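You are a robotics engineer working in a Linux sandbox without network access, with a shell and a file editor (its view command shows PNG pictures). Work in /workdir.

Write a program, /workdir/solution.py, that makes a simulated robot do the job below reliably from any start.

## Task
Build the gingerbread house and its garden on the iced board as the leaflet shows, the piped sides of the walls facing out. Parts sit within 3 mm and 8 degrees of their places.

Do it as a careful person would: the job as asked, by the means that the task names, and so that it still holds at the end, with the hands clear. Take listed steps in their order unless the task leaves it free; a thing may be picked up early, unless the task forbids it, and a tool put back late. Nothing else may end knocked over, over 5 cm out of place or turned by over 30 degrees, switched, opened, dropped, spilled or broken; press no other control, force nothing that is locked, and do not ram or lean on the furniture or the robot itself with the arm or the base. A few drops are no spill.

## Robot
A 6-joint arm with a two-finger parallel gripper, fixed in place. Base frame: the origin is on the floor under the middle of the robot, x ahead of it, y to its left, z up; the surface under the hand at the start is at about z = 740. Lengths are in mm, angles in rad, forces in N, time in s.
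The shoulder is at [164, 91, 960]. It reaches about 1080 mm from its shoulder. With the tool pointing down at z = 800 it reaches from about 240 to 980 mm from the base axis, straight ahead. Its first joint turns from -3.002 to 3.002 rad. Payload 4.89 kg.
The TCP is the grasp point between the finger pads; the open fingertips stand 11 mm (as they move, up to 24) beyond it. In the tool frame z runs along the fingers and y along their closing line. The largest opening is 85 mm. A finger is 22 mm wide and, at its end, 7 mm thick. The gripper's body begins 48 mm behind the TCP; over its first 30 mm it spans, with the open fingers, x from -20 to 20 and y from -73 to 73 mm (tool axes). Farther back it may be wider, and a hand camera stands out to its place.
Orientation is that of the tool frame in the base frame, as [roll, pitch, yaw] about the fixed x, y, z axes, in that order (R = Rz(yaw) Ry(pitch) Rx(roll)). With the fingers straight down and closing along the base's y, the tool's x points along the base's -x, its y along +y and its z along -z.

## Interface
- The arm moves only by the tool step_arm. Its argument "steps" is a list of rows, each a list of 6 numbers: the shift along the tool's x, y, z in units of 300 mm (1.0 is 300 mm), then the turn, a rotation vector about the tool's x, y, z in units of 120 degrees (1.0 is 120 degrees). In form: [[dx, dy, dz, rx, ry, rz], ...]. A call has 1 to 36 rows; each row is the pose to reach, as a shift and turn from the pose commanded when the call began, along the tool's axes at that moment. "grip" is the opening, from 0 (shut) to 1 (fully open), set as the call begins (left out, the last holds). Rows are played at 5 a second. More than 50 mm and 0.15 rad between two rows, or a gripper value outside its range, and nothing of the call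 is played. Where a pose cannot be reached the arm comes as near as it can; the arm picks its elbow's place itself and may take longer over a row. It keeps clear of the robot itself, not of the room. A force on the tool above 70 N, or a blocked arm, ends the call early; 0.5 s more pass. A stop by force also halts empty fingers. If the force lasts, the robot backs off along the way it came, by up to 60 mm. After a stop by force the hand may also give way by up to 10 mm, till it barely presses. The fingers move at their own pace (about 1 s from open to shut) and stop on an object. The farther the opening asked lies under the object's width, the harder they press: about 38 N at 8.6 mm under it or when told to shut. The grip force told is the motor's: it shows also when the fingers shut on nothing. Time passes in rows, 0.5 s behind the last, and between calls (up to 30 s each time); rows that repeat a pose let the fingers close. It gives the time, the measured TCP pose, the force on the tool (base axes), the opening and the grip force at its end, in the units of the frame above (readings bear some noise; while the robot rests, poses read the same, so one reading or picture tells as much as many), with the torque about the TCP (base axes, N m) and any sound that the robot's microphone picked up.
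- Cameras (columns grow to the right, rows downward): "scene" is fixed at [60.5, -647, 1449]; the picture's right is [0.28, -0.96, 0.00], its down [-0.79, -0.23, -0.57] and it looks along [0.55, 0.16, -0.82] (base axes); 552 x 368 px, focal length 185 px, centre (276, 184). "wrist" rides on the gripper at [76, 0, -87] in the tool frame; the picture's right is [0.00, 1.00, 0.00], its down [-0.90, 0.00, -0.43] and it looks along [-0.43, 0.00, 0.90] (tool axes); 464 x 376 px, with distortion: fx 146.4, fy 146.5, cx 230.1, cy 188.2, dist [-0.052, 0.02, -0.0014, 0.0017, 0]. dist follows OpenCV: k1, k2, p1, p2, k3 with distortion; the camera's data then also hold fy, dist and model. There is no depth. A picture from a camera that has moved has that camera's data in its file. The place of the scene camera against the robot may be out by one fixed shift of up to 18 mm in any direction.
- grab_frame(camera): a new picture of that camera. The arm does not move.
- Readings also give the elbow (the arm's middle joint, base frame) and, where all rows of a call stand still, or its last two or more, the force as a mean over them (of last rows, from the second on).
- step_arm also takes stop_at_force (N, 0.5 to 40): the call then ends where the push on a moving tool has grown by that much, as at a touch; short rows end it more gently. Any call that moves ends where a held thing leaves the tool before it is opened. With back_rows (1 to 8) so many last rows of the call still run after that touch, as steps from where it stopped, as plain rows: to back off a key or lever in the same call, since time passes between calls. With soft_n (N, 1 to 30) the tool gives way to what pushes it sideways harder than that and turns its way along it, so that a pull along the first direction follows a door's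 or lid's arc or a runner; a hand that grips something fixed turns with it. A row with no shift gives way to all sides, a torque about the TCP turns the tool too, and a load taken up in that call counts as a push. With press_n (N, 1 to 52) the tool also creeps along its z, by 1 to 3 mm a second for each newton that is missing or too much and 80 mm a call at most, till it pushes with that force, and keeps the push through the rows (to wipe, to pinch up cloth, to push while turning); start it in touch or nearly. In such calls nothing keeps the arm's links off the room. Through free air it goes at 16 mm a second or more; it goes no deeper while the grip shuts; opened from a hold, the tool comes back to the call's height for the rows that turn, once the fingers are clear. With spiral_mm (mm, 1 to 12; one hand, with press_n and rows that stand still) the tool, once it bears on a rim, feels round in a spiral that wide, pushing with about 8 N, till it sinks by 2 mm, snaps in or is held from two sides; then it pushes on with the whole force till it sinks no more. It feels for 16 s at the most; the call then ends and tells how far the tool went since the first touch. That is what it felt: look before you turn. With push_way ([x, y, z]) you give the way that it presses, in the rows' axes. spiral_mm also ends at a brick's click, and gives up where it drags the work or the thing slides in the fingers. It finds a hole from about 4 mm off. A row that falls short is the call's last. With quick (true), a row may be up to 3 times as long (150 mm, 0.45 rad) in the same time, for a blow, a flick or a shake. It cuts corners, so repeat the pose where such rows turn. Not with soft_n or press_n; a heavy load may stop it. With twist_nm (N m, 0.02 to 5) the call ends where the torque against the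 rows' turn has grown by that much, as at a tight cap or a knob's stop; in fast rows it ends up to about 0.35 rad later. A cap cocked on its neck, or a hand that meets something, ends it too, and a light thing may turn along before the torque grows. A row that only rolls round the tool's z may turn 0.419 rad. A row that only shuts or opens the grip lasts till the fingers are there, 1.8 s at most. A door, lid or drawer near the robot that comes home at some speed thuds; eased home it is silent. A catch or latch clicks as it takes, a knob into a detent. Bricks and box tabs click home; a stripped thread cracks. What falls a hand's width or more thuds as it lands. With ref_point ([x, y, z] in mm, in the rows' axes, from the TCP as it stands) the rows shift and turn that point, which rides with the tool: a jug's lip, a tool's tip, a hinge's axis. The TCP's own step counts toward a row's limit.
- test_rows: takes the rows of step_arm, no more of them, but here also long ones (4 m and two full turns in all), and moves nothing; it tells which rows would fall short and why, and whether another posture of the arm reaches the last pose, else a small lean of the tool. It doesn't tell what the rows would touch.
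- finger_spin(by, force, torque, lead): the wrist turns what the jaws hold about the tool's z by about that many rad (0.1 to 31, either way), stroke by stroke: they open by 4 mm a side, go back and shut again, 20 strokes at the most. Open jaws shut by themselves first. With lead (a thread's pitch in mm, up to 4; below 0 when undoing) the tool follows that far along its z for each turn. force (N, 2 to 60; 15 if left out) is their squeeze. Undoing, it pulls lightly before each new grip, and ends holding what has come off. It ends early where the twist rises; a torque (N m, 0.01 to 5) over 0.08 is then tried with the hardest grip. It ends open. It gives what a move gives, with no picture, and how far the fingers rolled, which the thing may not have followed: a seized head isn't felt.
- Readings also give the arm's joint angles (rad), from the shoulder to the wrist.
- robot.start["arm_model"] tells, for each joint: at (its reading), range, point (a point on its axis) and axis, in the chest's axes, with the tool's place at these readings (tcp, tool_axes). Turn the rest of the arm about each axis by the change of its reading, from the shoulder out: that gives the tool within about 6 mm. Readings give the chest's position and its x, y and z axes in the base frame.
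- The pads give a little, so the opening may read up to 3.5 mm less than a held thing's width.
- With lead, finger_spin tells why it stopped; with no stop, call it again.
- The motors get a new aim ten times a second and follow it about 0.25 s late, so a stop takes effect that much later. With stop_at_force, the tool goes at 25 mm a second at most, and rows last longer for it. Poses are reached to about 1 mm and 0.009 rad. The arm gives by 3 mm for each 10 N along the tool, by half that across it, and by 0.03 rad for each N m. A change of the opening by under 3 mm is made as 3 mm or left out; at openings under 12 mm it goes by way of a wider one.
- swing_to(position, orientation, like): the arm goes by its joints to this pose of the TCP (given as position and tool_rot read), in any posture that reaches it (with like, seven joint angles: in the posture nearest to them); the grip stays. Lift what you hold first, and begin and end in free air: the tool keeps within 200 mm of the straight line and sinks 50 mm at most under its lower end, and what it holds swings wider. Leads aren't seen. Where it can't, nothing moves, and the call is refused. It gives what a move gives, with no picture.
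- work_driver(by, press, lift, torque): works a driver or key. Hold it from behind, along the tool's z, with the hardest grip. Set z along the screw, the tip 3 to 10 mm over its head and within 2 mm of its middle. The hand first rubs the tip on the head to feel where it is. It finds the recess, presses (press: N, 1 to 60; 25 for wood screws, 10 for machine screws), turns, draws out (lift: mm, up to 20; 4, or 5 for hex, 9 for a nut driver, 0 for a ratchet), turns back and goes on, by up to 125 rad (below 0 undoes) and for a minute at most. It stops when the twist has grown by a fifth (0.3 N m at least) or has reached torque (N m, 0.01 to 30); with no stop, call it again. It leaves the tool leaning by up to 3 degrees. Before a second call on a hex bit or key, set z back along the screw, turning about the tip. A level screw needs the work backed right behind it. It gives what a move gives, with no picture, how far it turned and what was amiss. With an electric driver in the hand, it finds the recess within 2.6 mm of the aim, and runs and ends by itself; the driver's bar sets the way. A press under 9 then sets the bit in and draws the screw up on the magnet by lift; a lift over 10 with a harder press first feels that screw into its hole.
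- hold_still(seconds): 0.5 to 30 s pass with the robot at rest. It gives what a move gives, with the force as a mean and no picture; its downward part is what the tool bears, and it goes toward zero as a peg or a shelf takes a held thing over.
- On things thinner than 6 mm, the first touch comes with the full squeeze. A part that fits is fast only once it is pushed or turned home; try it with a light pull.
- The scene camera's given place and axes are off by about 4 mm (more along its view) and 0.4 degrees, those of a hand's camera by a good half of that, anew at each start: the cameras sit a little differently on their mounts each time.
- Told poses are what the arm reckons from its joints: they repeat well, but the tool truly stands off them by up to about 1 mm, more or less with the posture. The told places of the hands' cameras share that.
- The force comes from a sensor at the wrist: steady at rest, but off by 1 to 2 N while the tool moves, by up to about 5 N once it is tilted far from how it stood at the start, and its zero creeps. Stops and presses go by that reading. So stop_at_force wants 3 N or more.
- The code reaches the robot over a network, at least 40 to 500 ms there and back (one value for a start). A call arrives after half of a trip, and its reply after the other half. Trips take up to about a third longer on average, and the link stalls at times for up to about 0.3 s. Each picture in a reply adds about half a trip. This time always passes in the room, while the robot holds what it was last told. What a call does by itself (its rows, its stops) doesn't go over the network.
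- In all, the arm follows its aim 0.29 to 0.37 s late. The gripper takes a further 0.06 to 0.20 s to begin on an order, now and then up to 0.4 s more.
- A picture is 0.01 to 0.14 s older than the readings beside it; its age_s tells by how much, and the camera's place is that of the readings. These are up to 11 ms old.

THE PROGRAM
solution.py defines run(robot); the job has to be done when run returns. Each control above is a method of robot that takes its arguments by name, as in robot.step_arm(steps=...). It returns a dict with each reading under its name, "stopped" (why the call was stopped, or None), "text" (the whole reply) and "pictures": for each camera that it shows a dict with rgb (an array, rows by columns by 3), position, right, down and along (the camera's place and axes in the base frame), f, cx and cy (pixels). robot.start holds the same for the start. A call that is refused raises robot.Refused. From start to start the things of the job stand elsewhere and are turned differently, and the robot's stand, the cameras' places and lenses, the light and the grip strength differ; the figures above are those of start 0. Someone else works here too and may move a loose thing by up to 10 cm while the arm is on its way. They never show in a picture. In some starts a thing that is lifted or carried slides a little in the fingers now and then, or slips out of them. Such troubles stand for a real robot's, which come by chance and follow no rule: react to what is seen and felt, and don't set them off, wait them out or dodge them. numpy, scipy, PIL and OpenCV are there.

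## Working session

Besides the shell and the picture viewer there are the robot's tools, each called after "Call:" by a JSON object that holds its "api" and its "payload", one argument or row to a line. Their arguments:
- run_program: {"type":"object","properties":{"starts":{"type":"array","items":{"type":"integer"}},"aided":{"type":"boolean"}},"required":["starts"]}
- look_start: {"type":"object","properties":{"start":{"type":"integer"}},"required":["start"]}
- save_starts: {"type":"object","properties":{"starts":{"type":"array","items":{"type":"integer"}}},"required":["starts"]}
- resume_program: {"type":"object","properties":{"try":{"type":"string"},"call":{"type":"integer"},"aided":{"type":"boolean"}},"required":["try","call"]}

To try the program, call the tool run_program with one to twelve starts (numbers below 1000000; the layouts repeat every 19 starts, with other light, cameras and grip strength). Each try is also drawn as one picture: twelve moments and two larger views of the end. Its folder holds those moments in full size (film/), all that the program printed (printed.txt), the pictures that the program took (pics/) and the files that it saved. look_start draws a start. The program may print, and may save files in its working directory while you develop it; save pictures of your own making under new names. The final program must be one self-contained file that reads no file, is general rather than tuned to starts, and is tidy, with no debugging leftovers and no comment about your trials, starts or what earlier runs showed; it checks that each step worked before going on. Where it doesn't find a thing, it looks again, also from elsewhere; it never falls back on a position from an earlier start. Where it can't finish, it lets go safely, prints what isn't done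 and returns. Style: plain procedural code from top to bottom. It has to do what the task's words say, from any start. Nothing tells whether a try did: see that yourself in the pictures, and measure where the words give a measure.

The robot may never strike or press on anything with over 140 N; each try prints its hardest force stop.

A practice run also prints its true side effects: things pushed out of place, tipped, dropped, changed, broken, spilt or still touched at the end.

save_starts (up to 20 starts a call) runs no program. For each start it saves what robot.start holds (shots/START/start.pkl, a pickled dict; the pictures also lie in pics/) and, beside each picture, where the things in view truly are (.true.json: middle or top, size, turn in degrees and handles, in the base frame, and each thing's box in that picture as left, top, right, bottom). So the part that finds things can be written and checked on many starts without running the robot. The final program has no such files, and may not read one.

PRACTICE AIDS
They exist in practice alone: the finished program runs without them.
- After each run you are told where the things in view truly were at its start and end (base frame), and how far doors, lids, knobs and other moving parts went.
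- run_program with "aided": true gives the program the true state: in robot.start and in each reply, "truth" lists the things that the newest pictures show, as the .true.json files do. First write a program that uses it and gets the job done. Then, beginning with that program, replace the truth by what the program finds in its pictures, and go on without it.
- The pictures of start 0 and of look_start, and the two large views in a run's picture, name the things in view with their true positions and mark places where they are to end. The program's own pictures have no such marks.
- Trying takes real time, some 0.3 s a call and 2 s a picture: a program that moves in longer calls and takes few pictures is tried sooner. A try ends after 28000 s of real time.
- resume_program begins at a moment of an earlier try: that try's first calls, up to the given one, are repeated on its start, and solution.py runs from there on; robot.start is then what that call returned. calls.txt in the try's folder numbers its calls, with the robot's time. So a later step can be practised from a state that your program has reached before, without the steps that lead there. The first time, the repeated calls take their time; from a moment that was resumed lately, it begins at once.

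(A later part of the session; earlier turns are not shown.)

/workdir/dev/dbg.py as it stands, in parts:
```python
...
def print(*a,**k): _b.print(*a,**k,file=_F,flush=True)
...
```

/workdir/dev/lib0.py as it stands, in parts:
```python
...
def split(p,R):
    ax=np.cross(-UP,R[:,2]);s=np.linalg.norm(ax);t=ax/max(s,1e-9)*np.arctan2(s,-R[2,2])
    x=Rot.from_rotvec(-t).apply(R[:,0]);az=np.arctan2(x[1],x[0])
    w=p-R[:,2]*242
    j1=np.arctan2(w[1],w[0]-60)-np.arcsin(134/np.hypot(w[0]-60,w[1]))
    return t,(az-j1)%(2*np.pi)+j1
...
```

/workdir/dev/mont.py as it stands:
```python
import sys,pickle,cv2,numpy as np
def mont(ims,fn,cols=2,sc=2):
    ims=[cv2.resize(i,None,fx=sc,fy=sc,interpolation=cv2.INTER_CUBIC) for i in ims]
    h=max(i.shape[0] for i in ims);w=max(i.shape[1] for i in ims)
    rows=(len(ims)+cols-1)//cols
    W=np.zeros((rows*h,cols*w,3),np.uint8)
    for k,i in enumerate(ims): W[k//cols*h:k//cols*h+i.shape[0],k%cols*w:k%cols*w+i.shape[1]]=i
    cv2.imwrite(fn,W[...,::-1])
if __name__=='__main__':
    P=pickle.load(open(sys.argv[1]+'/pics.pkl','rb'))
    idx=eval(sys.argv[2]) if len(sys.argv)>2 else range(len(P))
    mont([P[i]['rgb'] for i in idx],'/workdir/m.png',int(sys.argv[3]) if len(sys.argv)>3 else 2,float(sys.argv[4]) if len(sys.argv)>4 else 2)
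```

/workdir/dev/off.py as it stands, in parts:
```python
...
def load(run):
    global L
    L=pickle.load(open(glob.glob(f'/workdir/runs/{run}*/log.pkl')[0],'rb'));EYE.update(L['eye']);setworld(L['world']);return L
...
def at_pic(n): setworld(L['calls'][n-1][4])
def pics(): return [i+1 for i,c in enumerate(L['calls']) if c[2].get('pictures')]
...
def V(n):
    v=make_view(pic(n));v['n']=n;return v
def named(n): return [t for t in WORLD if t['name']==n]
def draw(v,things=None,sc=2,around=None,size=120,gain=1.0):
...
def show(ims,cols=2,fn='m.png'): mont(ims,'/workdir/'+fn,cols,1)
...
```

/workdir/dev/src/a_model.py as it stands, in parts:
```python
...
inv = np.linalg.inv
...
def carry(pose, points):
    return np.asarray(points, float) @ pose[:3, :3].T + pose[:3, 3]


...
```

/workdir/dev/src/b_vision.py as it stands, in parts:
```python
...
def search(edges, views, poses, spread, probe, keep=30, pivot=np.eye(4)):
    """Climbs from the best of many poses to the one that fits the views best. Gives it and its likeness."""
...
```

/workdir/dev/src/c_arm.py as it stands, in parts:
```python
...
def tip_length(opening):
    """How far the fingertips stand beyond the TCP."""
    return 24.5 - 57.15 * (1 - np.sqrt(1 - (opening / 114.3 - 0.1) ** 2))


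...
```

```bash
cd /workdir && cat dev/src/f_do.py dev/src/g_run.py
```

```text
# ---------------------------------------------------------------- taking and setting down

def squeeze(robot, plan):
    """Closes the fingers, only lightly unless the hold is firm. Tells whether they have the part."""
    width = plan['width']
    if plan['firm']:
        set_fingers(robot, 0)
        return width - 4 < ARM['opening'] < width + 1.5
    for under in (3.8, 6.9):
        set_fingers(robot, width - under)
        if ARM['squeeze'] > 3.5:
            return ARM['opening'] < width + 3
    return False


def let_go(robot, width):
    ARM['held'] = None
    set_fingers(robot, opening_for(width))
    move(robot, ARM['aim'] @ at(z=-40), step=15, rest=0)


def take(robot, thing, plan):
    """Grips a part. Tells whether that worked."""
    tool = plan['tool']
    if not travel(robot, tool @ at(z=-40), opening_for(plan['width'])) or not still_there(thing, snap(robot)):
        return False
    move(robot, tool, step=5, rest=2, free=True, stop_at_force=5)
    if np.linalg.norm(difference(tool, ARM['pose'])[:3]) > 2 or not squeeze(robot, plan):
        let_go(robot, plan['width'])
        return False
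    ARM['grip'] = inv(tool @ nudges(difference(tool, ARM['pose']) * (1, 0, 1, 0, 1, 0))[0]) @ thing['pose']
    ARM['held'] = thing
    return True


def correct_grip(plan, view):
    """Measures in a picture how far a part that is held by its edges has swung between the fingers."""
    thing, pinch = ARM['held'], plan['pinch']
    swings = np.array([thing['pose'] @ pinch @ turned(Y, angle * DEG) @ inv(pinch) for angle in range(-70, 71, 2)])
    scores = likeness(EDGES[thing['name']], [view], swings, 3) - abs(np.arange(-70, 71, 2)) / 700
    thing['pose'] = swings[scores.argmax()]
    if refine(thing, [view], np.array([1, 0.3, 1, 0.02, 0.06, 0.02]), pivot=pinch) > 0.3:
        ARM['grip'] = inv(ARM['pose']) @ thing['pose']


def bear_down(robot, tool, height, plan):
    """Lowers the held part toward a height over its goal until it bears on something. Gives the height reached."""
    move(robot, raised(tool, height), step=3 if plan['firm'] else 1.5, rest=2, stop_at_force=4)
    return ARM['pose'][2, 3] - tool[2, 3]


def sink(robot, tool, plan):
    """Lowers the held part toward its goal for as long as it yields. Gives the height over the goal."""
    height, before = bear_down(robot, tool, -1, plan), np.inf
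    while 1.5 < height < before - 1:
        height, before = bear_down(robot, tool, -1, plan), height
    return height


def slide_in_fingers(robot, tool, height, gate, plan):
    """How far the held part has slid down, felt by touching the rim beside its first gate. Ends over that gate."""
    beside = at(*nearest_base(tool[:3, 3])['pose'][:3, :3] @ (3.5, 3.5, 0)) @ tool
    clear = gate + min(height, LONGEST_SLIDE) + 4
    move(robot, raised(tool, clear), raised(beside, clear), step=8)
    rim = gate + sink(robot, raised(beside, gate), plan)
    move(robot, raised(beside, rim + 8), raised(tool, rim + 8), rest=2, free=True)
    return max(rim - gate, 0)


def spiral(robot, tool, height):
    """Feels round under a light push for the slot. Gives the tool's goal, moved to where the slot was found, or None."""
    down = ARM['aim'][:3, :3].T @ -Z
    take_reading(robot.step_arm(steps=[[0] * 6] * 5, press_n=6, spiral_mm=4, push_way=down.tolist()))
    reset_aim()
    check_hold()
    if ARM['pose'][2, 3] - tool[2, 3] > height - 2:
        return None
    corners = carry(ARM['grip'], CORNERS[ARM['held']['name']])
    foot = corners[corners @ down > (corners @ down).max() - 3].mean(0)
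    return at(*(carry(ARM['pose'], foot) - carry(tool, foot))[:2]) @ tool


def peck(robot, tool, height, plan, count):
    """Tries spots ever farther round for the slot. Gives the tool's goal, moved to where the slot was found, or None."""
    for k in range(1, count + 1):
        tried = at(*(0.3 + 0.55 * np.sqrt(k)) * heading(2.4 * k)) @ tool
        move(robot, raised(ARM['aim'], 3), raised(tried, height + 3), rest=0)
        if bear_down(robot, tried, height - 3.5, plan) < height - 2.2:
            return tried
    return None


def seat(robot, tool, gates, plan):
    """Lowers the held part to its goal. Tells whether it got in far enough to be let go.

    Gates are the heights over the goal at which the part has to find into a slot.
    """
    height = sink(robot, tool, plan)
    if plan['firm'] and gates and height > gates[-1] - 1.5:
        tool = raised(tool, slide_in_fingers(robot, tool, height, gates[0], plan))
        height = sink(robot, tool, plan)
    for _ in gates:
        if height < gates[-1] - 1.5:
            break
        engaged = height < gates[0] - 1.5
        if plan['width'] == 6:
            tool = spiral(robot, tool, height)
        else:
            tool = peck(robot, tool, height, plan, 8 if engaged else 26)
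        if tool is None:
            return engaged
        height = sink(robot, tool, plan)
    return True


def gates_at(name, pose):
    """The gates of a place that is at most in a slot of a rack or the board."""
    corners = carry(pose, CORNERS[name])
    return [SLOT_DEPTH] if (corners[:, 2] - support_heights(corners)).min() < -6 else []


def set_down(robot, goal, gates, plan):
    """Carries the held part to a pose and lowers it there. Tells whether it may be let go."""
    thing, base = ARM['held'], nearest_base(goal[:3, 3])
    place, hover = inv(base['pose']) @ goal, max(gates, default=8) + 12
    tool, searched = goal @ inv(ARM['grip']), False
    for _ in range(4):
        if not travel(robot, overhead(tool, tool[2, 3] + hover + LONGEST_SLIDE - 6)):
            return False
        view, thing['pose'], before = snap(robot), ARM['pose'] @ ARM['grip'], tool
        if plan['rough']:
            correct_grip(plan, view)
        settled = fit_base(base, [view], 0.5) or searched
        if not settled:
            searched = find_again(robot, base)
        tool = base['pose'] @ place @ inv(ARM['grip'])
        if settled and separation(before, tool) < 2.5:
            break
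        if strain(tool, plan['width'], thing, skyline(thing)) == np.inf:
            return False
    else:
        return False
    move(robot, raised(tool, hover), step=5, rest=2, free=True, stop_at_force=5)
    seated = seat(robot, tool, gates, plan)
    thing['pose'] = base['pose'] @ place
    if not seated:
        move(robot, raised(ARM['aim'], hover), step=8)
    return seated


def transfer(robot, thing, plan, gates):
    """Takes a part and sets it down as planned, or else puts it back. Tells whether it is at the plan's goal."""
    origin = thing['pose']
    if not take(robot, thing, plan):
        return False
    thing['base'] = None
    move(robot, raised(plan['tool'], 16), step=8, rest=0)
    arrived = set_down(robot, plan['goal'], gates, plan)
    if not arrived and not set_down(robot, origin, gates_at(thing['name'], origin), plan):
        put_down_here(robot)
    let_go(robot, plan['width'])
    return arrived


def straighten(robot, lollipop, goal):
    """Sets a lollipop that leans in its hole upright."""
    upright = at(*(goal - lollipop['pose'])[:2, 3] / 8) @ goal
    plan = choose_hold(lollipop, lollipop['pose'], [(0, pointing(upright[:3, 3], Z, lollipop['pose'][:3, 0]))], False)
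    if plan and take(robot, lollipop, plan):
        move(robot, plan['goal'] @ inv(ARM['grip']), step=1.5, rest=3, stop_at_force=5)
        lollipop['pose'] = plan['goal']
        let_go(robot, plan['width'])


def drag(robot, thing):
    """Draws a part that cannot be gripped where it lies into the open, under the fingertips. Tells whether that was tried."""
    plan = choose_drag(thing)
    if not plan or not travel(robot, plan[0] @ at(z=-40), 0):
        return False
    tool, way = plan
    move(robot, tool @ at(z=-5), step=5, free=True, stop_at_force=4)
    move(robot, raised(tool, -4), step=1.5, rest=2, stop_at_force=3)
    down = ARM['aim'][:3, :3].T @ -Z
    move(robot, at(*way) @ ARM['aim'], step=2.5, press_n=4, push_way=down.tolist())
    reset_aim()
    move(robot, raised(ARM['aim'], 5), raised(ARM['aim'], 5) @ at(z=-40), step=10)
    thing['pose'], thing['base'] = at(*way * 0.75) @ thing['pose'], None
    return True


def put_down_here(robot):
    """Lowers the held part until it bears on whatever is under it."""
    lowest = carry(ARM['pose'] @ ARM['grip'], CORNERS[ARM['held']['name']])[:, 2].min()
    move(robot, raised(ARM['aim'], TABLE - lowest), step=3, stop_at_force=4)
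    ARM['held']['pose'] = ARM['pose'] @ ARM['grip']


def seek_dropped(robot):
    """Looks for the part that has just left the fingers. Gives it, or None."""
    thing, ARM['held'] = ARM['held'], None
    spot = carry(ARM['pose'] @ ARM['grip'], centroid(thing['name']))
    forget(thing)
    move(robot, overhead(ARM['aim'], ARM['aim'][2, 3] + 40), step=20, grip=opening_for(max(ARM['opening'], 33)) / 85)
    return seek(robot, thing['name'], spot)


# ---------------------------------------------------------------- the job

def roof_place(side):
    return at(29.9 * side, 50, 88.4) @ turned(Y, 40 * DEG * side) @ at(yaw=np.pi / 2)


# The leaflet's steps: the part, its place on the board, and the heights over that place at which
# it has to find into a slot.
LEAFLET = [
    ('wall', at(38, 50, 10, 90 * DEG), [10]),
    ('wall', at(-38, 50, 10, -90 * DEG), [10]),
    ('window gable', at(0, 90, 20, 180 * DEG), [56, 28]),
    ('doorway gable', at(0, 10, 20), [56, 28]),
    ('door', at(19, -14, 10, 90 * DEG), [10]),
    ('roof', roof_place(1), []),
    ('roof', roof_place(-1), []),
    ('ridge', at(0, 50, 92.5, 90 * DEG), [17.5, 7]),
    ('chimney', at(0, 50, 132), [15, 10, 5]),
    ('forked tree', at(110, 60, 10), [10]),
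    ('forked tree', at(-110, 60, 10), [10]),
    ('pointed tree', at(110, 60, 20, 90 * DEG), [60, 30]),
    ('pointed tree', at(-110, 60, 20, 90 * DEG), [60, 30]),
    ('snowman', at(112, -30, 10), [10]),
    ('man', at(62, -45, 10), [10]),
    ('man', at(-75, -45, 10), [10]),
    ('lollipop', at(26, -100, 51), [10]),
    ('lollipop', at(-26, -100, 51), [10]),
    ('fence', at(95, -100, 10), [10]),
    ('fence', at(-95, -100, 10), [10]),
]
# For the steps that build on others: those others.
RESTS_ON = {2: (0, 1), 3: (0, 1), 5: (2, 3), 6: (2, 3), 7: (5, 6), 8: (7,), 11: (9,), 12: (10,)}


def survey(robot):
    """Finds the board, the racks and the loose parts. Gives the board."""
    board, views = find_board(robot)
    for name in RACK_SLOTS:
        find_rack(robot, name, board, views)
    fence_off_leaflet()
    for name, count in (('roof', 2), ('lollipop', 2), ('chimney', 1)):
        find_loose(robot, name, count, views)
    return board


def is_at(thing, goal):
    distance, angle = pose_gap(thing['name'], thing['pose'], goal)
    return distance < 3 and angle < 8 * DEG


def build(robot, board, name, place, gates, spares):
    """Does one step of the leaflet with one of the spare parts. Gives that part once it is seen in its place, else None."""
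    spot = carry(board['pose'], place[:3, 3])
    if spares:
        thing = locate(robot, min(spares, key=lambda spare: np.linalg.norm(spare['pose'][:3, 3] - spot)))
    else:
        thing = seek(robot, name, spot)
    misses = straightened = 0
    for _ in range(20):
        if thing is None or misses > 5:
            break
        goal = board['pose'] @ place
        fence_off_leaflet()
        try:
            if is_at(thing, goal):
                thing['base'] = board
                if name != 'lollipop' or straightened == 2 or pose_gap(name, thing['pose'], goal)[1] < 2.5 * DEG:
                    return thing
                straighten(robot, thing, goal)
                straightened += 1
            else:
                plan, last = choose_plan(thing, goal, misses)
                if (not plan or misses == 2) and drag(robot, thing):
                    misses += 1
                elif plan and transfer(robot, thing, plan, gates if last else gates_at(name, plan['goal'])):
                    thing['base'] = board if last else None
                else:
                    misses += 1 if plan else 3
            thing = locate(robot, thing)
        except Dropped:
            thing = seek_dropped(robot)
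    return None


def disturbed(robot, board, done):
    """Looks over the board. Gives the steps whose parts do not seem to be in their places, and bear none that are."""
    views = [view for y in (-70, 50)
             for view in look_twice(robot, carry(board['pose'], (0, y, 0)), TABLE + 290, yaw_of(board['pose']) + np.pi / 2)]
    fit_base(board, views, 2)
    amiss = []
    for step in sorted(done, reverse=True):
        thing = done[step]
        if all(other in amiss for other in done if step in RESTS_ON.get(other, ())):
            refine(thing, views, FREE * (1, 1, 1, 0.3, 0.3, 0.3))
            if coverage(thing, views) < 0.35 or not is_at(thing, board['pose'] @ LEAFLET[step][1]):
                amiss.append(step)
    return amiss


def build_all(robot, done):
    """Follows the leaflet, and goes through it again for what could not be done or has been disturbed."""
    board = survey(robot)
    for _ in range(3):
        for step, (name, place, gates) in enumerate(LEAFLET):
            if step not in done and all(other in done for other in RESTS_ON.get(step, ())):
                spares = [thing for thing in WORLD if thing['name'] == name and all(thing is not used for used in done.values())]
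                thing = build(robot, board, name, place, gates, spares)
                if thing:
                    done[step] = thing
        for step in disturbed(robot, board, done):
            del done[step]
        if len(done) == len(LEAFLET):
            return


def stop_safely(robot):
    """Sets down what is held, and lifts the hand clear."""
    try:
        if ARM['held']:
            put_down_here(robot)
    except Dropped:
        pass
    if ARM['held']:
        let_go(robot, ARM['opening'])
    move(robot, overhead(ARM['aim'], TABLE + 250))


def run(robot):
    WORLD.clear()
    take_reading(robot.start)
    reset_aim()
    done = {}
    try:
        build_all(robot, done)
    except (Failed, robot.Refused) as trouble:
        print('Stopped:', trouble)
    stop_safely(robot)
    left = [name for step, (name, _, _) in enumerate(LEAFLET) if step not in done]
    print('Not in place: ' + ', '.join(left) if left else 'The house and its garden are built.')
```

```bash
cd /workdir && sed -n 280,360p dev/src/d_find.py; sed -n 1,50p dev/src/e_plan.py
```

```text
    if name in PLATES:
        stand_in_slot(thing, views)
    return thing


def seek(robot, name, spot):
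    """Looks for a part around a spot, then over each rack and the board. Gives it, or None."""
    yaw = yaw_of(nearest_base(spot)['pose'])
    elsewhere = sorted((carry(base['pose'], (0, y, 0)) for base in bases() for y in (-150, 50)),
                       key=lambda place: np.linalg.norm(place - spot))
    for place, turn in [(spot, 90), (spot, 0)] + [(place, 90) for place in elsewhere]:
        views = look_twice(robot, place, TABLE + 290, yaw + turn * DEG)
        for guess in sightings(name, views)[:2]:
            thing = examine(robot, name, guess)
            if thing:
                return thing
    return None


def find_loose(robot, name, count, views):
    """Enters up to count loose parts of a kind into the world: sighted in the views and confirmed from close by."""
    found = []
    for guess in sightings(name, views)[:count + 2]:
        if len(found) < count and all(np.linalg.norm(guess[:3, 3] - other['pose'][:3, 3]) > 18 for other in found):
            found += filter(None, [examine(robot, name, guess)])
    for _ in range(count - len(found)):
        seek(robot, name, carry(racks()[0]['pose'], (0, -150, 0)))


def piping(plate, views, side):
    """The share of a standing plate's face, on that side along its y, that is not bare biscuit."""
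    body = SHAPES[plate['name']][0]
    points = RANDOM.uniform((-60, 0, 14), (60, 0, 90), (3000, 3))
    points = carry(plate['pose'], points[body['distance'](points) < -2.9] + 3 * side * Y)
    bare = [1.0]
    for view in views:
        if carry(inv(plate['pose']), camera(view)[:3, 3])[1] * side > 25:
            seen = carry(inv(camera(view)), points)
            places = index(view, pixels(view, seen))
            bare += list(view['maps'][BROWN][places][view['open'][places] & (render(view, WORLD)[0][places] > seen[:, 2] - 8)])
    return 1 - np.mean(bare)


def confirm(robot, thing):
    """Looks whether a part stands in its rack or on the board as believed, and corrects its pose."""
    name, base = thing['name'], thing['base']
    azimuth = yaw_of(thing['pose'] if name in PLATES else base['pose'] @ at(yaw=np.pi / 2))
    views = close_views(robot, thing, azimuth)
    if not fit_base(base, views, 2):
        find_again(robot, base)
        views = close_views(robot, thing, azimuth)
        fit_base(base, views, 4)
    if name == 'lollipop':
        share = fit_lollipop(thing, views)
    elif base['name'] == 'board':
        share = refine(thing, views, FREE * (1.5, 1.5, 1.5, 0.6, 0.3, 0.4))
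    else:
        share = refine(thing, views, IN_SLOT, pivot=at())
    if name in PIPED and in_rack(thing) and piping(thing, views, 1) > piping(thing, views, -1) + 0.03:
        thing['pose'] = thing['pose'] @ at(yaw=np.pi)
    return share > 0.2 and coverage(thing, views) > 0.4


def still_there(thing, view):
    """Tells whether a view shows a part at its believed pose, by its colour or by its outline."""
    return coverage(thing, [view]) > 0.35 or refine(thing, [view], FREE * 0.01, reaches=(1.5,)) > 0.35


def locate(robot, thing):
    """Finds a part anew: where it is believed to be, or else wherever it is. Gives it, or None."""
    name, believed = thing['name'], thing['pose']
    if thing['base'] and confirm(robot, thing):
        return thing
    forget(thing)
    return examine(robot, name, believed) or seek(robot, name, believed[:3, 3])


# ---------------------------------------------------------------- the ways to hold a part

# Opposite points (x, z, x, z) on a plate's edge by which it can be taken when it lies flat.
EDGE_PAIRS = {
    'wall': [(x, 0, x, 66) for x in (0, 14, -14, 28, -28)],
    'window gable': [(52, 0, 59.5, 53), (-52, 0, -59.5, 53)],
    'doorway gable': [(52, 0, 59.5, 53), (-52, 0, -59.5, 53)],
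    'door': [(-12, 24, 12, 24), (-12, 33, 12, 33), (0, 0, 0, 49.7)],
    'ridge': [(x, 0, x, 37) for x in (18, -18, 28, -28)],
    'forked tree': [(-23.5, 32, 23.5, 32), (-30, 10, 30, 10), (6, 0, 6, 70), (-6, 0, -6, 70)],
    'pointed tree': [(-23.5, 22, 23.5, 22), (-17.5, 42, 17.5, 42), (-30, 0, 30, 0)],
    'man': [(-21, 44.5, 21, 44.5), (-14.5, 15, 14.5, 15), (-9.8, 58, 9.8, 58), (0, 0, 0, 67.3)],
    'snowman': [(-14.3, 28, 14.3, 28), (-10, 48, 10, 48), (0, 0, 0, 63)],
    'fence': [(-40, 16, 40, 16), (-40, 28, 40, 28)] + [(x, 0, x, 38) for x in (0, 17, -17)],
}


def hold(cost, point, closing, approach, width, depth=0.0, aside=0.0, firm=False, rough=False):
    """A hold with fingers that close along one direction and point along another, given in the part's frame.

    The point lies between the pads, depth behind the fingertips and aside of their middle.
    A firm hold bears the full squeeze. A rough one is good only for setting the part down for a better one.
    """
    pinch = frame(point, np.column_stack([np.cross(closing, approach), closing, approach]))
    return {'cost': cost, 'pinch': pinch, 'hand': pinch @ at(-aside, 0, depth - tip_length(width)),
            'width': width, 'firm': firm, 'rough': rough}


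def spun(vector, axis, degrees):
    return turned(axis, degrees * DEG)[:3, :3] @ vector


def face_holds(name):
    """Holds on a plate's faces, from all round it; the more of it between the pads, the better."""
    middle, body = centroid(name), SHAPES[name][0]
    pad = np.array([(x, back) for x in np.linspace(-10, 10, 11) for back in range(1, 36, 2)])
    found = []
    for angle in range(0, 360, 15):
        approach = spun(-Z, Y, angle)
        across = np.cross(Y, approach)
        for offset in range(-48, 49, 6):
            strip = SKINS[name][abs((SKINS[name] - middle) @ across - offset) < 20] - middle
            for depth in (13.5, 17.5, 23, 29, 35) if len(strip) else ():
                tips = middle + offset * across + ((strip @ approach).min() + depth) * approach
                area = 4 * (body['distance'](tips + pad @ [across, -approach]) < 0).sum()
                if area > 110:
                    found.append(hold(500 / area + abs(offset) / 8, tips, Y, approach, 6, firm=True))
    return found
```

```bash
cd /workdir && cat dev/dbg.py dev/x_inject.py dev/off.py dev/t_plan.py dev/lg.sh dev/ev.sh dev/ed.py; ls dev runs | head -120
```

```text
# ======== development wrapper
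import pickle as _pk, time as _tm, traceback as _tb, builtins as _b
_LOG={'calls':[],'fits':[],'plans':[],'marks':[]}
_EV=[]
np.set_printoptions(precision=2,suppress=True,linewidth=170)
_F=open('log.txt','w')
def print(*a,**k): _b.print(*a,**k,file=_F,flush=True)
def _p(T):
    z=T[:3,2];return '(%.1f,%.1f,%.1f yaw %.1f tilt %.1f)'%(*T[:3,3],np.degrees(yaw_of(T)),np.degrees(np.arccos(np.clip(z[2],-1,1))))
def _w(): return [(t['name'],t['pose'],t['base'] and t['base']['name']) for t in WORLD]
def _n(): return _LOG.get('n',0)
class _Rec:
    def __init__(s,r): s.r=r;s.start=r.start;s.Refused=r.Refused;s.n=0
    def __getattr__(s,k):
        def f(**kw):
            r=getattr(s.r,k)(**kw);s.n+=1
            q={a:b for a,b in r.items() if a!='pictures'}
            if r.get('pictures'):
                q['pictures']={c:{**p,'rgb':cv2.imencode('.png',p['rgb'])[1]} for c,p in r['pictures'].items()}
                for p in r['pictures'].values(): p['n']=s.n
            _LOG['calls'].append((k,kw,q,ARM.get('aim'),_w() if r.get('pictures') else None));_LOG['n']=s.n
            h=[l for l in r['text'].split('\n') if 'heard' in l]
            if h or (r.get('stopped') and 'changed by as much' not in r['stopped']): print('  !',s.n,(r['stopped'] or '')[:70],h)
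            return r
        return f
_mv=make_view
def make_view(p):
    v=_mv(p);v['n']=p.get('n',0);return v
_rf=refine
def refine(thing,views,sigma,edges=None,*a,**k):
    p0=thing['pose'];r=_rf(thing,views,sigma,edges,*a,**k);d=difference(p0,thing['pose'])
    print('     fit',thing['name'],[v['n'] for v in views],'share %.2f'%r,'d',np.r_[d[:3],np.degrees(d[3:])].round(1),_p(thing['pose']))
    _LOG['fits'].append(dict(name=thing['name'],views=[v['n'] for v in views],before=p0,pose=thing['pose'],share=r,eye=dict(EYE),world=_w()))
    return r
def _wrap(name,after,before=None):
    f=globals()[name]
    def g(*a,**k):
        if before: before(*a)
        t=_tm.process_time();r=f(*a,**k);s=after(r,*a)
        if s: print('  %s@%d:'%(name,_n()),s,'cpu %.0f'%(_tm.process_time()-t) if _tm.process_time()-t>4 else '')
        return r
    globals()[name]=g
def _ev(s): _EV.append(s);return s
def _pl(r,thing): 
    _LOG['plans'].append(dict(name=thing['name'],pose=thing['pose'],plan=r,world=_w(),n=_n()))
    return 'cost %.1f w %.0f tool %s -> %s goal %s'%(r['cost'],r['width'],_p(r['tool']),_p(r['goal']@r['hand']),_p(r['goal']))
_wrap('coverage',lambda r,t,v:'%s %.2f'%(t['name'],r))
_wrap('piping',lambda r,t,v,s:'%d %.3f'%(s,r))
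_wrap('sightings',lambda r,n,v,*a:'%s %s'%(n,[_p(p) for p in r[:4]]))
_wrap('examine',lambda r,ro,n,g:'%s %s %s'%(n,r and _p(r['pose']),r and r['base'] and r['base']['name']))
_wrap('seek',lambda r,ro,n,s:_ev('seek-'+n[:4]+('' if r else '-NONE')))
_wrap('confirm',lambda r,ro,t:None if r else _ev('unconf-'+t['name'][:4]))
_wrap('choose_plan',lambda r,t,*a:None if r[1] else _ev('det-'+t['name'][:4]) if r[0] else (_LOG['plans'].append(dict(name=t['name'],pose=t['pose'],plan=None,world=_w(),n=_n())),_ev('NOPLAN-'+t['name'][:4]))[1])
_wrap('drag',lambda r,ro,t:_ev('drag-'+t['name'][:4]+('' if r else '-NONE')))
_wrap('choose_drag',lambda r,t:r and '%s %s'%(_p(r[0]),r[1]))
_wrap('straighten',lambda r,*a:_ev('str'))
_wrap('transfer',lambda r,*a:None,lambda ro,t,p,g:print('  plan@%d'%_n(),_pl(p,t),g))
_wrap('take',lambda r,ro,t,p:'opening %.1f force %.1f'%(ARM['opening'],ARM['squeeze']) if r else _ev('miss-'+t['name'][:4]))
_wrap('sink',lambda r,ro,t,p:'%.1f xy %s'%(r,(ARM['pose'][:2,3]-t[:2,3]).round(1)))
_wrap('slide_in_fingers',lambda r,*a:'%.1f'%r)
_wrap('spiral',lambda r,*a:'ok' if r is not None else _ev('nospiral-'+ARM['held']['name'][:4]))
_wrap('peck',lambda r,ro,t,*a:'ok %s'%(r[:2,3]-t[:2,3]) if r is not None else _ev('nopeck-'+ARM['held']['name'][:4]))
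_wrap('seek_dropped',lambda r,*a:None,lambda ro:print('  ',_ev('DROP-'+ARM['held']['name'][:4]),_p(ARM['pose'])))
_wrap('search_base',lambda r,b,*a:(_ev('rebase') if len(WORLD)>21 else '')+' %s %s'%(b['name'],r))
_wrap('disturbed',lambda r,*a:_ev('amiss%s'%r) if r else 'none')
_wrap('build',lambda r,ro,b,n,p,*a:'done %s'%np.round(np.array(pose_gap(n,r['pose'],b['pose']@p))*(1,57.3),1) if r else _ev('FAIL-'+n[:4]),lambda ro,b,n,*a:print('=====',n,_n()))
_run=run
def run(robot):
    t0=_tm.time();rec=_Rec(robot)
    _LOG['start']=robot.start
    try: _run(rec)
    except Exception: print(_tb.format_exc());_ev('EXCEPTION')
    _LOG['world']=_w();_LOG['eye']=EYE
    _pk.dump(_LOG,open('log.pkl','wb'))
    print('EVENTS',' '.join(_EV))
    _b.print(' '.join(_EV)[-300:],'|',open('log.txt').read().split('\n')[-3][:100])
    _b.print('calls',rec.n,'real %.0f'%(_tm.time()-t0),'cpu %.0f'%_tm.process_time())

# ======== practice only: lets go of some parts in mid-carry, to exercise the recovery
_R=np.random.default_rng();_INJ={'left':None,'had':[]}
_take0,_play0=take,play
def take(robot,thing,plan):
    _INJ['left']=None;r=_take0(robot,thing,plan);key=(thing['name'],len([t for t in WORLD if t['base'] and t['base']['name']=='board']))
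    if r and key not in _INJ['had']:
        _INJ['had'].append(key)
        if _R.random()<0.3: _INJ['left']=int(_R.integers(5,24))
    return r
def play(robot,poses,free=False,**o):
    k=_INJ['left']
    if k is None or not ARM['held']: return _play0(robot,poses,free,**o)
    if k>=len(poses) and 'stop_at_force' not in o:
        _INJ['left']-=len(poses);return _play0(robot,poses,free,**o)
    _INJ['left']=None
    if 'stop_at_force' in o: k=0
    k=max(0,k-2)
    if k: _play0(robot,poses[:k],False,**o)
    _play0(robot,(poses[k:]+poses[-1:]*3)[:4] if 'stop_at_force' not in o else [ARM['aim']]*3,False,grip=min(1,(ARM['opening']+7)/85))
    raise Dropped
import glob,pickle,sys,os,json,time
sys.path.insert(0,'/workdir/dev')
from mont import mont
exec(''.join(open(f).read() for f in sorted(glob.glob('/workdir/dev/src/[a-z]_*.py'))))
np.set_printoptions(precision=2,suppress=True,linewidth=170)
def P(T):
    z=T[:3,2];return '(%.1f,%.1f,%.1f yaw %.1f tilt %.1f)'%(*T[:3,3],np.degrees(yaw_of(T)),np.degrees(np.arccos(np.clip(z[2],-1,1))))
def load(run):
    global L
    L=pickle.load(open(glob.glob(f'/workdir/runs/{run}*/log.pkl')[0],'rb'));EYE.update(L['eye']);setworld(L['world']);return L
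def setworld(w):
    WORLD[:]=[]
    for e in w: new_thing(e[0],e[1])
    for t,e in zip(WORLD,w):
        if len(e)>2: t['base']=e[2] and named(e[2])[0]; continue
        for b in bases():
            q=carry(inv(b['pose']),t['pose'][:3,3])
            if t['name'] in PLATES and abs(q[0])<150 and abs(q[1])<140 and q[2]<25: t['base']=b
    if len(racks())==2: fence_off_leaflet()
def at_pic(n): setworld(L['calls'][n-1][4])
def pics(): return [i+1 for i,c in enumerate(L['calls']) if c[2].get('pictures')]
def pic(n):
    p=dict(list(L['calls'][n-1][2]['pictures'].values())[0]);p['rgb']=cv2.imdecode(p['rgb'],1);return p
def V(n):
    v=make_view(pic(n));v['n']=n;return v
def named(n): return [t for t in WORLD if t['name']==n]
def draw(v,things=None,sc=2,around=None,size=120,gain=1.0):
    im=cv2.resize(np.clip(v['rgb']*gain,0,255).astype(np.uint8),None,fx=sc,fy=sc,interpolation=cv2.INTER_CUBIC)
    D=render(v,WORLD)[0]
    for t in (WORLD if things is None else things):
        e=np.vstack([EDGES[t['name']],SLOT_EDGES[t['name']]]) if t['name'] in SLOTS else EDGES[t['name']]
        u,n,l,d=(a[0] for a in outline(e,v,t['pose'][None]))
        k=(l>0)&(D[index(v,u+2*n)]>d-6)
        for q in (u[k]+.5)*sc-.5:
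            if abs(q).max()<1e4: cv2.circle(im,tuple(np.round(q*16).astype(int)),8 if sc<4 else 14,(0,255,255),-1,cv2.LINE_AA,4)
    if around is not None:
        c=(project(v,np.array(around,float))+.5)*sc;im=cv2.getRectSubPix(im,(int(size*sc),int(size*sc)),tuple(map(float,np.round(c)+.5)))
    cv2.putText(im,str(v.get('n','')),(3,14),0,.5,(255,255,0),1)
    return im
def show(ims,cols=2,fn='m.png'): mont(ims,'/workdir/'+fn,cols,1)
def classes(v):
    col=np.array([[140,70,20],[255,0,0],[255,100,200],[0,200,0],[0,100,255],[150,150,150]])
    return np.clip(np.einsum('khw,kc->hwc',v['maps'][:6],col),0,255).astype(np.uint8)
def orth(v,T,z,w,h,res=.5,grid=10):
    x,y=np.meshgrid(np.arange(-w/2,w/2,res)+res/2,np.arange(h/2,-h/2,-res)-res/2)
    m=project(v,carry(T,np.stack([x,y,x*0+z],-1))).astype(np.float32)
    im=np.clip(cv2.remap(v['rgb'],m,None,cv2.INTER_CUBIC),0,255).astype(np.uint8)
    if grid:
        for gx in np.arange(-w/2,w/2,grid):
            for gy in np.arange(-h/2,h/2,grid):
                i,j=int(round((h/2-gy)/res)),int(round((gx+w/2)/res));im[i-1:i+1,j-1:j+1]=(255,255,0) if gx%50==0 or gy%50==0 else (0,255,255)
    return im
def why(tool,width,thing):
    h=skyline(thing); pts=carry(tool,np.vstack([swept_hand(width),hand_points(width)]))
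    near=sorted((round(distance_from(SHAPES[o['name']],carry(inv(o['pose']),pts)),1),o['name']) for o in WORLD if o is not thing)[:2]
    return dict(reach=[reachable(p) for p in (tool,raised(tool,25),tool@at(z=-40))],stretch=np.round(wrist(tool[:3,3],tool[:3,2])[2:]),roll=round(roll_of(tool)/DEG),wrist=round(height_over(h,wrist_points(tool))),ground=round((pts[:,2]-ground(pts)).min(),1),near=near)
def start_world(r):
    load(r); f=[f for f in L['fits'] if f['name']=='wall'][0]; setworld(f['world'])
    for t in named('lollipop'):
        c,a=t['pose'][:3,3],t['pose'][:3,2]
        if a[2]<.95:
            t['pose']=pointing(c,a,np.cross(Z,a)); l=levelled(t)
            if l is not None: t['pose']=l
    return named('board')[0]
def calls(a,b):
    for i,(k,kw,q,aim,w) in list(enumerate(L['calls'],1))[a-1:b]:
        if k=='grab_frame': print(i,'pic');continue
        print(i,k,len(kw.get('steps',[])),{x:(round(y*85,1) if x=='grip' else y) for x,y in kw.items() if x!='steps'},'t',q['time_s'],q['position'],'F',q['force'],'o',q['opening'],q['finger_force'],(q.get('stopped') or '')[:50])
def plan_world(k):
    p=[p for p in L['plans'] if p['n']==k][0]; setworld(p['world'])
    return [t for t in named(p['name']) if np.allclose(t['pose'],p['pose'])][0]
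def PL(p): return p and 'cost %.1f w %d tips %s appr %s lean %.0f->%.0f goal %s'%(p['cost'],p['width'],carry(p['hand'],(0,0,tip_length(p['width']))).round(1),p['hand'][:3,2].round(2),np.degrees(np.arccos(min(1,-p['tool'][2,2]))),np.degrees(np.arccos(min(1,-(p['goal']@p['hand'])[2,2]))),P(p['goal']))
def chain(t,goal,n=5,quiet=False):
    out=[]
    for k in range(n):
        t0=time.time(); fence_off_leaflet(); p,d=choose_plan(t,goal,0); out.append(p)
        if not quiet: print('  %.0fs'%(time.time()-t0),d,PL(p))
        if d or not p: return d,out
        t['pose']=own_frame(t['name'],p['goal']); t['base']=None
        if t['name'] in PLATES and t['pose'][2,2]>.99: t['base']=nearest_base(t['pose'][:3,3])
    return False,out
def track(word):
    """prints when the true places of the things named so change"""
    known=[]
    for i,c in enumerate(L['calls'],1):
        for t in c[2].get('truth',[]):
            if word in t['name']:
                p=np.array(t['centre'])
                if not any(np.linalg.norm(p-k)<4 for k in known): known.append(p);print(' ',i,t['name'],p,t['yaw'],t.get('tilt'))
exec(open('dev/off.py').read())
for r in sys.argv[1:]:
    load(r); f=[f for f in L['fits'] if f['name']=='wall'][0]; setworld(f['world']); board=named('board')[0]; print('##',r)
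    for t in named('lollipop'):
        c,a=t['pose'][:3,3],t['pose'][:3,2]
        if a[2]<.95:
            t['pose']=pointing(c,a,np.cross(Z,a)); l=levelled(t)
            if l is not None: t['pose']=l
    used=[]
    for name,place,gates in LEAFLET:
        sp=[t for t in named(name) if not any(t is u for u in used)]
        if not sp: continue
        thing=min(sp,key=lambda s:np.linalg.norm(s['pose'][:3,3]-carry(board['pose'],place[:3,3]))); used.append(thing)
        goals=[(0,board['pose']@place@t) for t in symmetries(name)]
        for k in range(3):
            t0=time.time(); p,d=choose_plan(thing,goals[0][1],0)
            if name not in PLATES or r==sys.argv[1] or not d:
                print(name,'%.1fs'%(time.time()-t0),'tilt %.0f'%np.degrees(np.arccos(thing['pose'][2,2])),'direct' if d else 'DETOUR',p and 'cost %.1f w %d tips %s appr %s lean %.0f->%.0f'%(p['cost'],p['width'],carry(p['hand'],(0,0,tip_length(p['width']))).round(1),p['hand'][:3,2].round(2),np.degrees(np.arccos(-p['tool'][2,2])),np.degrees(np.arccos(-(p['goal']@p['hand'])[2,2]))))
            if not p: break
            thing['pose']=p['goal']
            if d: break
            if name=='lollipop': c,a=thing['pose'][:3,3],thing['pose'][:3,2]; thing['pose']=pointing(c,a,np.cross(Z,a))
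        thing['pose']=goals[0][1]
#!/bin/bash
# usage: lg.sh run [pattern]: condensed log
grep -v "     fit" /workdir/runs/$1*/log.txt | grep -v -E "piping|sightings" | cut -c1-200 | awk '/=====/{printf "\n"} {printf "%s |",$0}' | sed 's/  */ /g; s/coverage@[0-9]*: [a-z ]*/c/g; s/ | c0/ 0/g;s/opening //g;s/ yaw / /g;s/ tilt /\//g' | if [ -n "$2" ]; then grep -E "$2"; else sed 's/plan@[0-9]* cost \([0-9.]*\) w \([0-9]*\)[^|]*|/plan \1 w\2|/g'; fi | cut -c1-${3:-900}
#!/bin/bash
# usage: ev.sh run from to : event lines between two call numbers
grep -v -E "     fit|sightings|coverage|piping|choose_plan|  ! " /workdir/runs/$1*/log.txt | awk -v a=$2 -v b=$3 '{if(match($0,/@[0-9]+/)) n=substr($0,RSTART+1,RLENGTH-1)+0; else if($1=="=====") n=$NF+0; if(n>=a&&n<=b) print}' | sed 's/ yaw / /g;s/ tilt /\//g;s/ cpu [0-9]*//;s/opening //;s/  */ /g;s/\([0-9][0-9]\)\.[0-9]/\1/g;s/ -> ([^)]*)//' | cut -c1-${4:-140}
def sub(f,*pairs):
    f='/workdir/dev/src/'+f;s=open(f).read()
    for a,b in zip(pairs[::2],pairs[1::2]):
        assert s.count(a)==1,(a,s.count(a)); s=s.replace(a,b)
    open(f,'w').write(s)
dev:
cal.py
cam.py
dbg.py
e1.py
e2.py
e3.py
e4.py
e5.py
e6.py
e7.py
e8.py
e9.py
ed.py
ev.sh
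lg.sh
lib0.py
mkres.py
mont.py
off.py
src
src_old4
t_board.py
t_chim.py
t_drag.py
t_grips.py
t_plan.py
t_snow.py
t_stretch.py
tr.py
x1.py
x2.py
x3.py
x4.py
x5.py
x_drag.py
x_inject.py
x_snow.py

runs:
002_start1
003_start0
004_start0
005_start18
006_start12
006_start18
006_start8
007_start18
008_start18
009_start18
010_start18
011_start18
012_start18
013_start1
014_start3
014_start6
014_start7
014_start8
015_start13
015_start15
015_start3
015_start7
015_start8
015_start9
016_start12
016_start8
017_start8
018_start18
019_start190
019_start191
019_start192
019_start193
019_start194
019_start195
019_start196
019_start197
019_start199
019_start200
019_start201
019_start203
020_start197
021_start209
021_start218
022_start231
022_start233
022_start234
022_start235
022_start238
022_start239
022_start241
022_start244
023_start231
023_start235
024_start238
025_start238
026_start238
027_start238
028_start238
029_start238
030_start238
031_start238
032_start238
033_start247
033_start249
033_start251
033_start253
033_start254
033_start256
033_start257
033_start260
034_start253
035_start253
036_start266
036_start267
036_start269
036_start271
036_start274
036_start277
```

```bash
cd /workdir && ls runs/036_start269 runs/036_start269/film | head -40; nproc; free -g | head -2
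```

```text
runs/036_start269:
calls.txt
film
film.png
log.pkl
log.txt
pics
printed.txt
solution.py

runs/036_start269/film:
00_0s.png
01_82s.png
02_159s.png
03_271s.png
04_428s.png
05_657s.png
06_1102s.png
07_1356s.png
08_1672s.png
09_2074s.png
10_2553s.png
11_3095s.png
2
               total        used        free      shared  buff/cache   available
Mem:               3           0           3           0           0           3
```

View /workdir/start0/pics/000_scene.png

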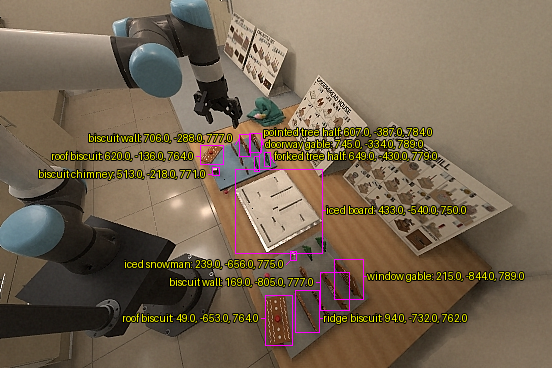

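```bash
cd /workdir && cat > dev/t_rough.py <<'E'
exec(open('dev/off.py').read())
import re,collections
st=collections.defaultdict(list)
for d in sorted(sum((glob.glob(f'runs/{r}*') for r in sys.argv[1:]),[])):
    load(d[5:]); txt=open(d+'/log.txt').read()
    for p in L['plans']:
        pl=p['plan']
        if not pl or not pl['rough']: continue
        seg=txt.split('plan@%d '%p['n'])[1]; seg=re.split(r'plan@|=====',seg)[0]
        n=2 if p['name']=='roof' else 1
        lean=round(np.degrees(np.arccos(min(1,abs(pl['pinch'][n,2])))))
        flat=abs(p['pose'][2,n])>.995
        deep=(inv(pl['hand'])@pl['pinch'])[2,3]<tip_length(pl['width'])-2
        o='m' if 'miss-' in seg else 'D' if 'DROP' in seg else 'P' if 'nopeck' in seg else '+' if 'sink@' in seg else '?'
        st[p['name'],lean,'flat' if flat else 'tilt','deep' if deep else '',round(pl['width'])].append(o)
for k in sorted(st): print(k,''.join(st[k]))
E
python dev/t_rough.py 033 036; grep -h piping runs/033*/log.txt | awk '{print $2,$3}' | paste - - | awk '{print $2,$4}' | sort -n | awk 'NR%4==1' | tr '\n' ';'
```

```text
('door', 0, 'flat', '', 24) m
('door', 0, 'flat', '', 50) +?+m+??+
('door', 20, 'flat', '', 50) +
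('door', 20, 'tilt', '', 50) m
('door', 35, 'flat', '', 24) +
('door', 45, 'flat', '', 24) P+P++
('door', 52, 'flat', '', 24) DP+
('forked tree', 0, 'flat', '', 47) +
('forked tree', 0, 'tilt', '', 47) D
('forked tree', 45, 'flat', '', 47) ?D+
('forked tree', 52, 'flat', '', 47) D
('lollipop', 10, 'tilt', 'deep', 50) mDDD++
('pointed tree', 0, 'flat', '', 35) ?++++
('pointed tree', 0, 'flat', '', 47) ++m++mm++
('pointed tree', 35, 'flat', '', 35) DDDDDDD++D+DDD+DDDDD
('pointed tree', 45, 'flat', '', 35) +++DDDDD+DDDDDDDD?
('pointed tree', 52, 'flat', '', 35) ?++
('wall', 52, 'tilt', '', 66) +
0.000 0.312;0.001 0.365;0.006 0.347;0.006 0.552;0.008 0.353;0.017 0.287;0.023 0.391;0.032 0.403;
```

```bash
cd /workdir && grep -n "DROP\|=====" runs/036_start269/log.txt | grep -A2 "== chimney" | head; python - <<'E'
exec(open('dev/off.py').read())
load('036_start269')
import re
txt=open(glob.glob('runs/036_start269/log.txt')[0]).read()
seg=txt.split('DROP-chim')[1]
n=int(re.search(r'@(\d+)',seg).group(1)); ps=[p for p in pics() if p>=n-4][:4]; print(ps)
at_pic(ps[0]); b=named('board')[0]
show([draw(V(p),[],4,carry(b['pose'],(0,50,120)),110) for p in ps],4)
E
```

```text
596:===== chimney 558
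627:   DROP-chim (461.4,-439.6,947.4 yaw 44.3 tilt 179.9)
638:===== forked tree 606
--
1093:===== chimney 989
1126:===== door 1029
1226:   DROP-door (127.1,-611.6,839.0 yaw 40.1 tilt 135.2)
1510:===== chimney 1391
1663:EVENTS DROP-wall seek-wall det-wall DROP-door seek-door det-door det-door nopeck-door det-door det-door miss-door det-door drag-door det-door det-door miss-door det-door det-door nopeck-door FAIL-door DROP-roof seek-roof DROP-chim seek-chim-NONE FAIL-chim DROP-fork seek-fork DROP-man seek-man det-man det-loll det-door miss-door det-door det-door drag-door NOPLAN-door drag-door NOPLAN-door drag-door NOPLAN-door drag-door FAIL-door seek-chim-NONE FAIL-chim det-door det-door det-door DROP-door seek-door det-door nopeck-door det-door drag-door det-door det-door det-door det-door det-door det-door seek-chim-NONE FAIL-chim
[576, 578, 580, 582]
```

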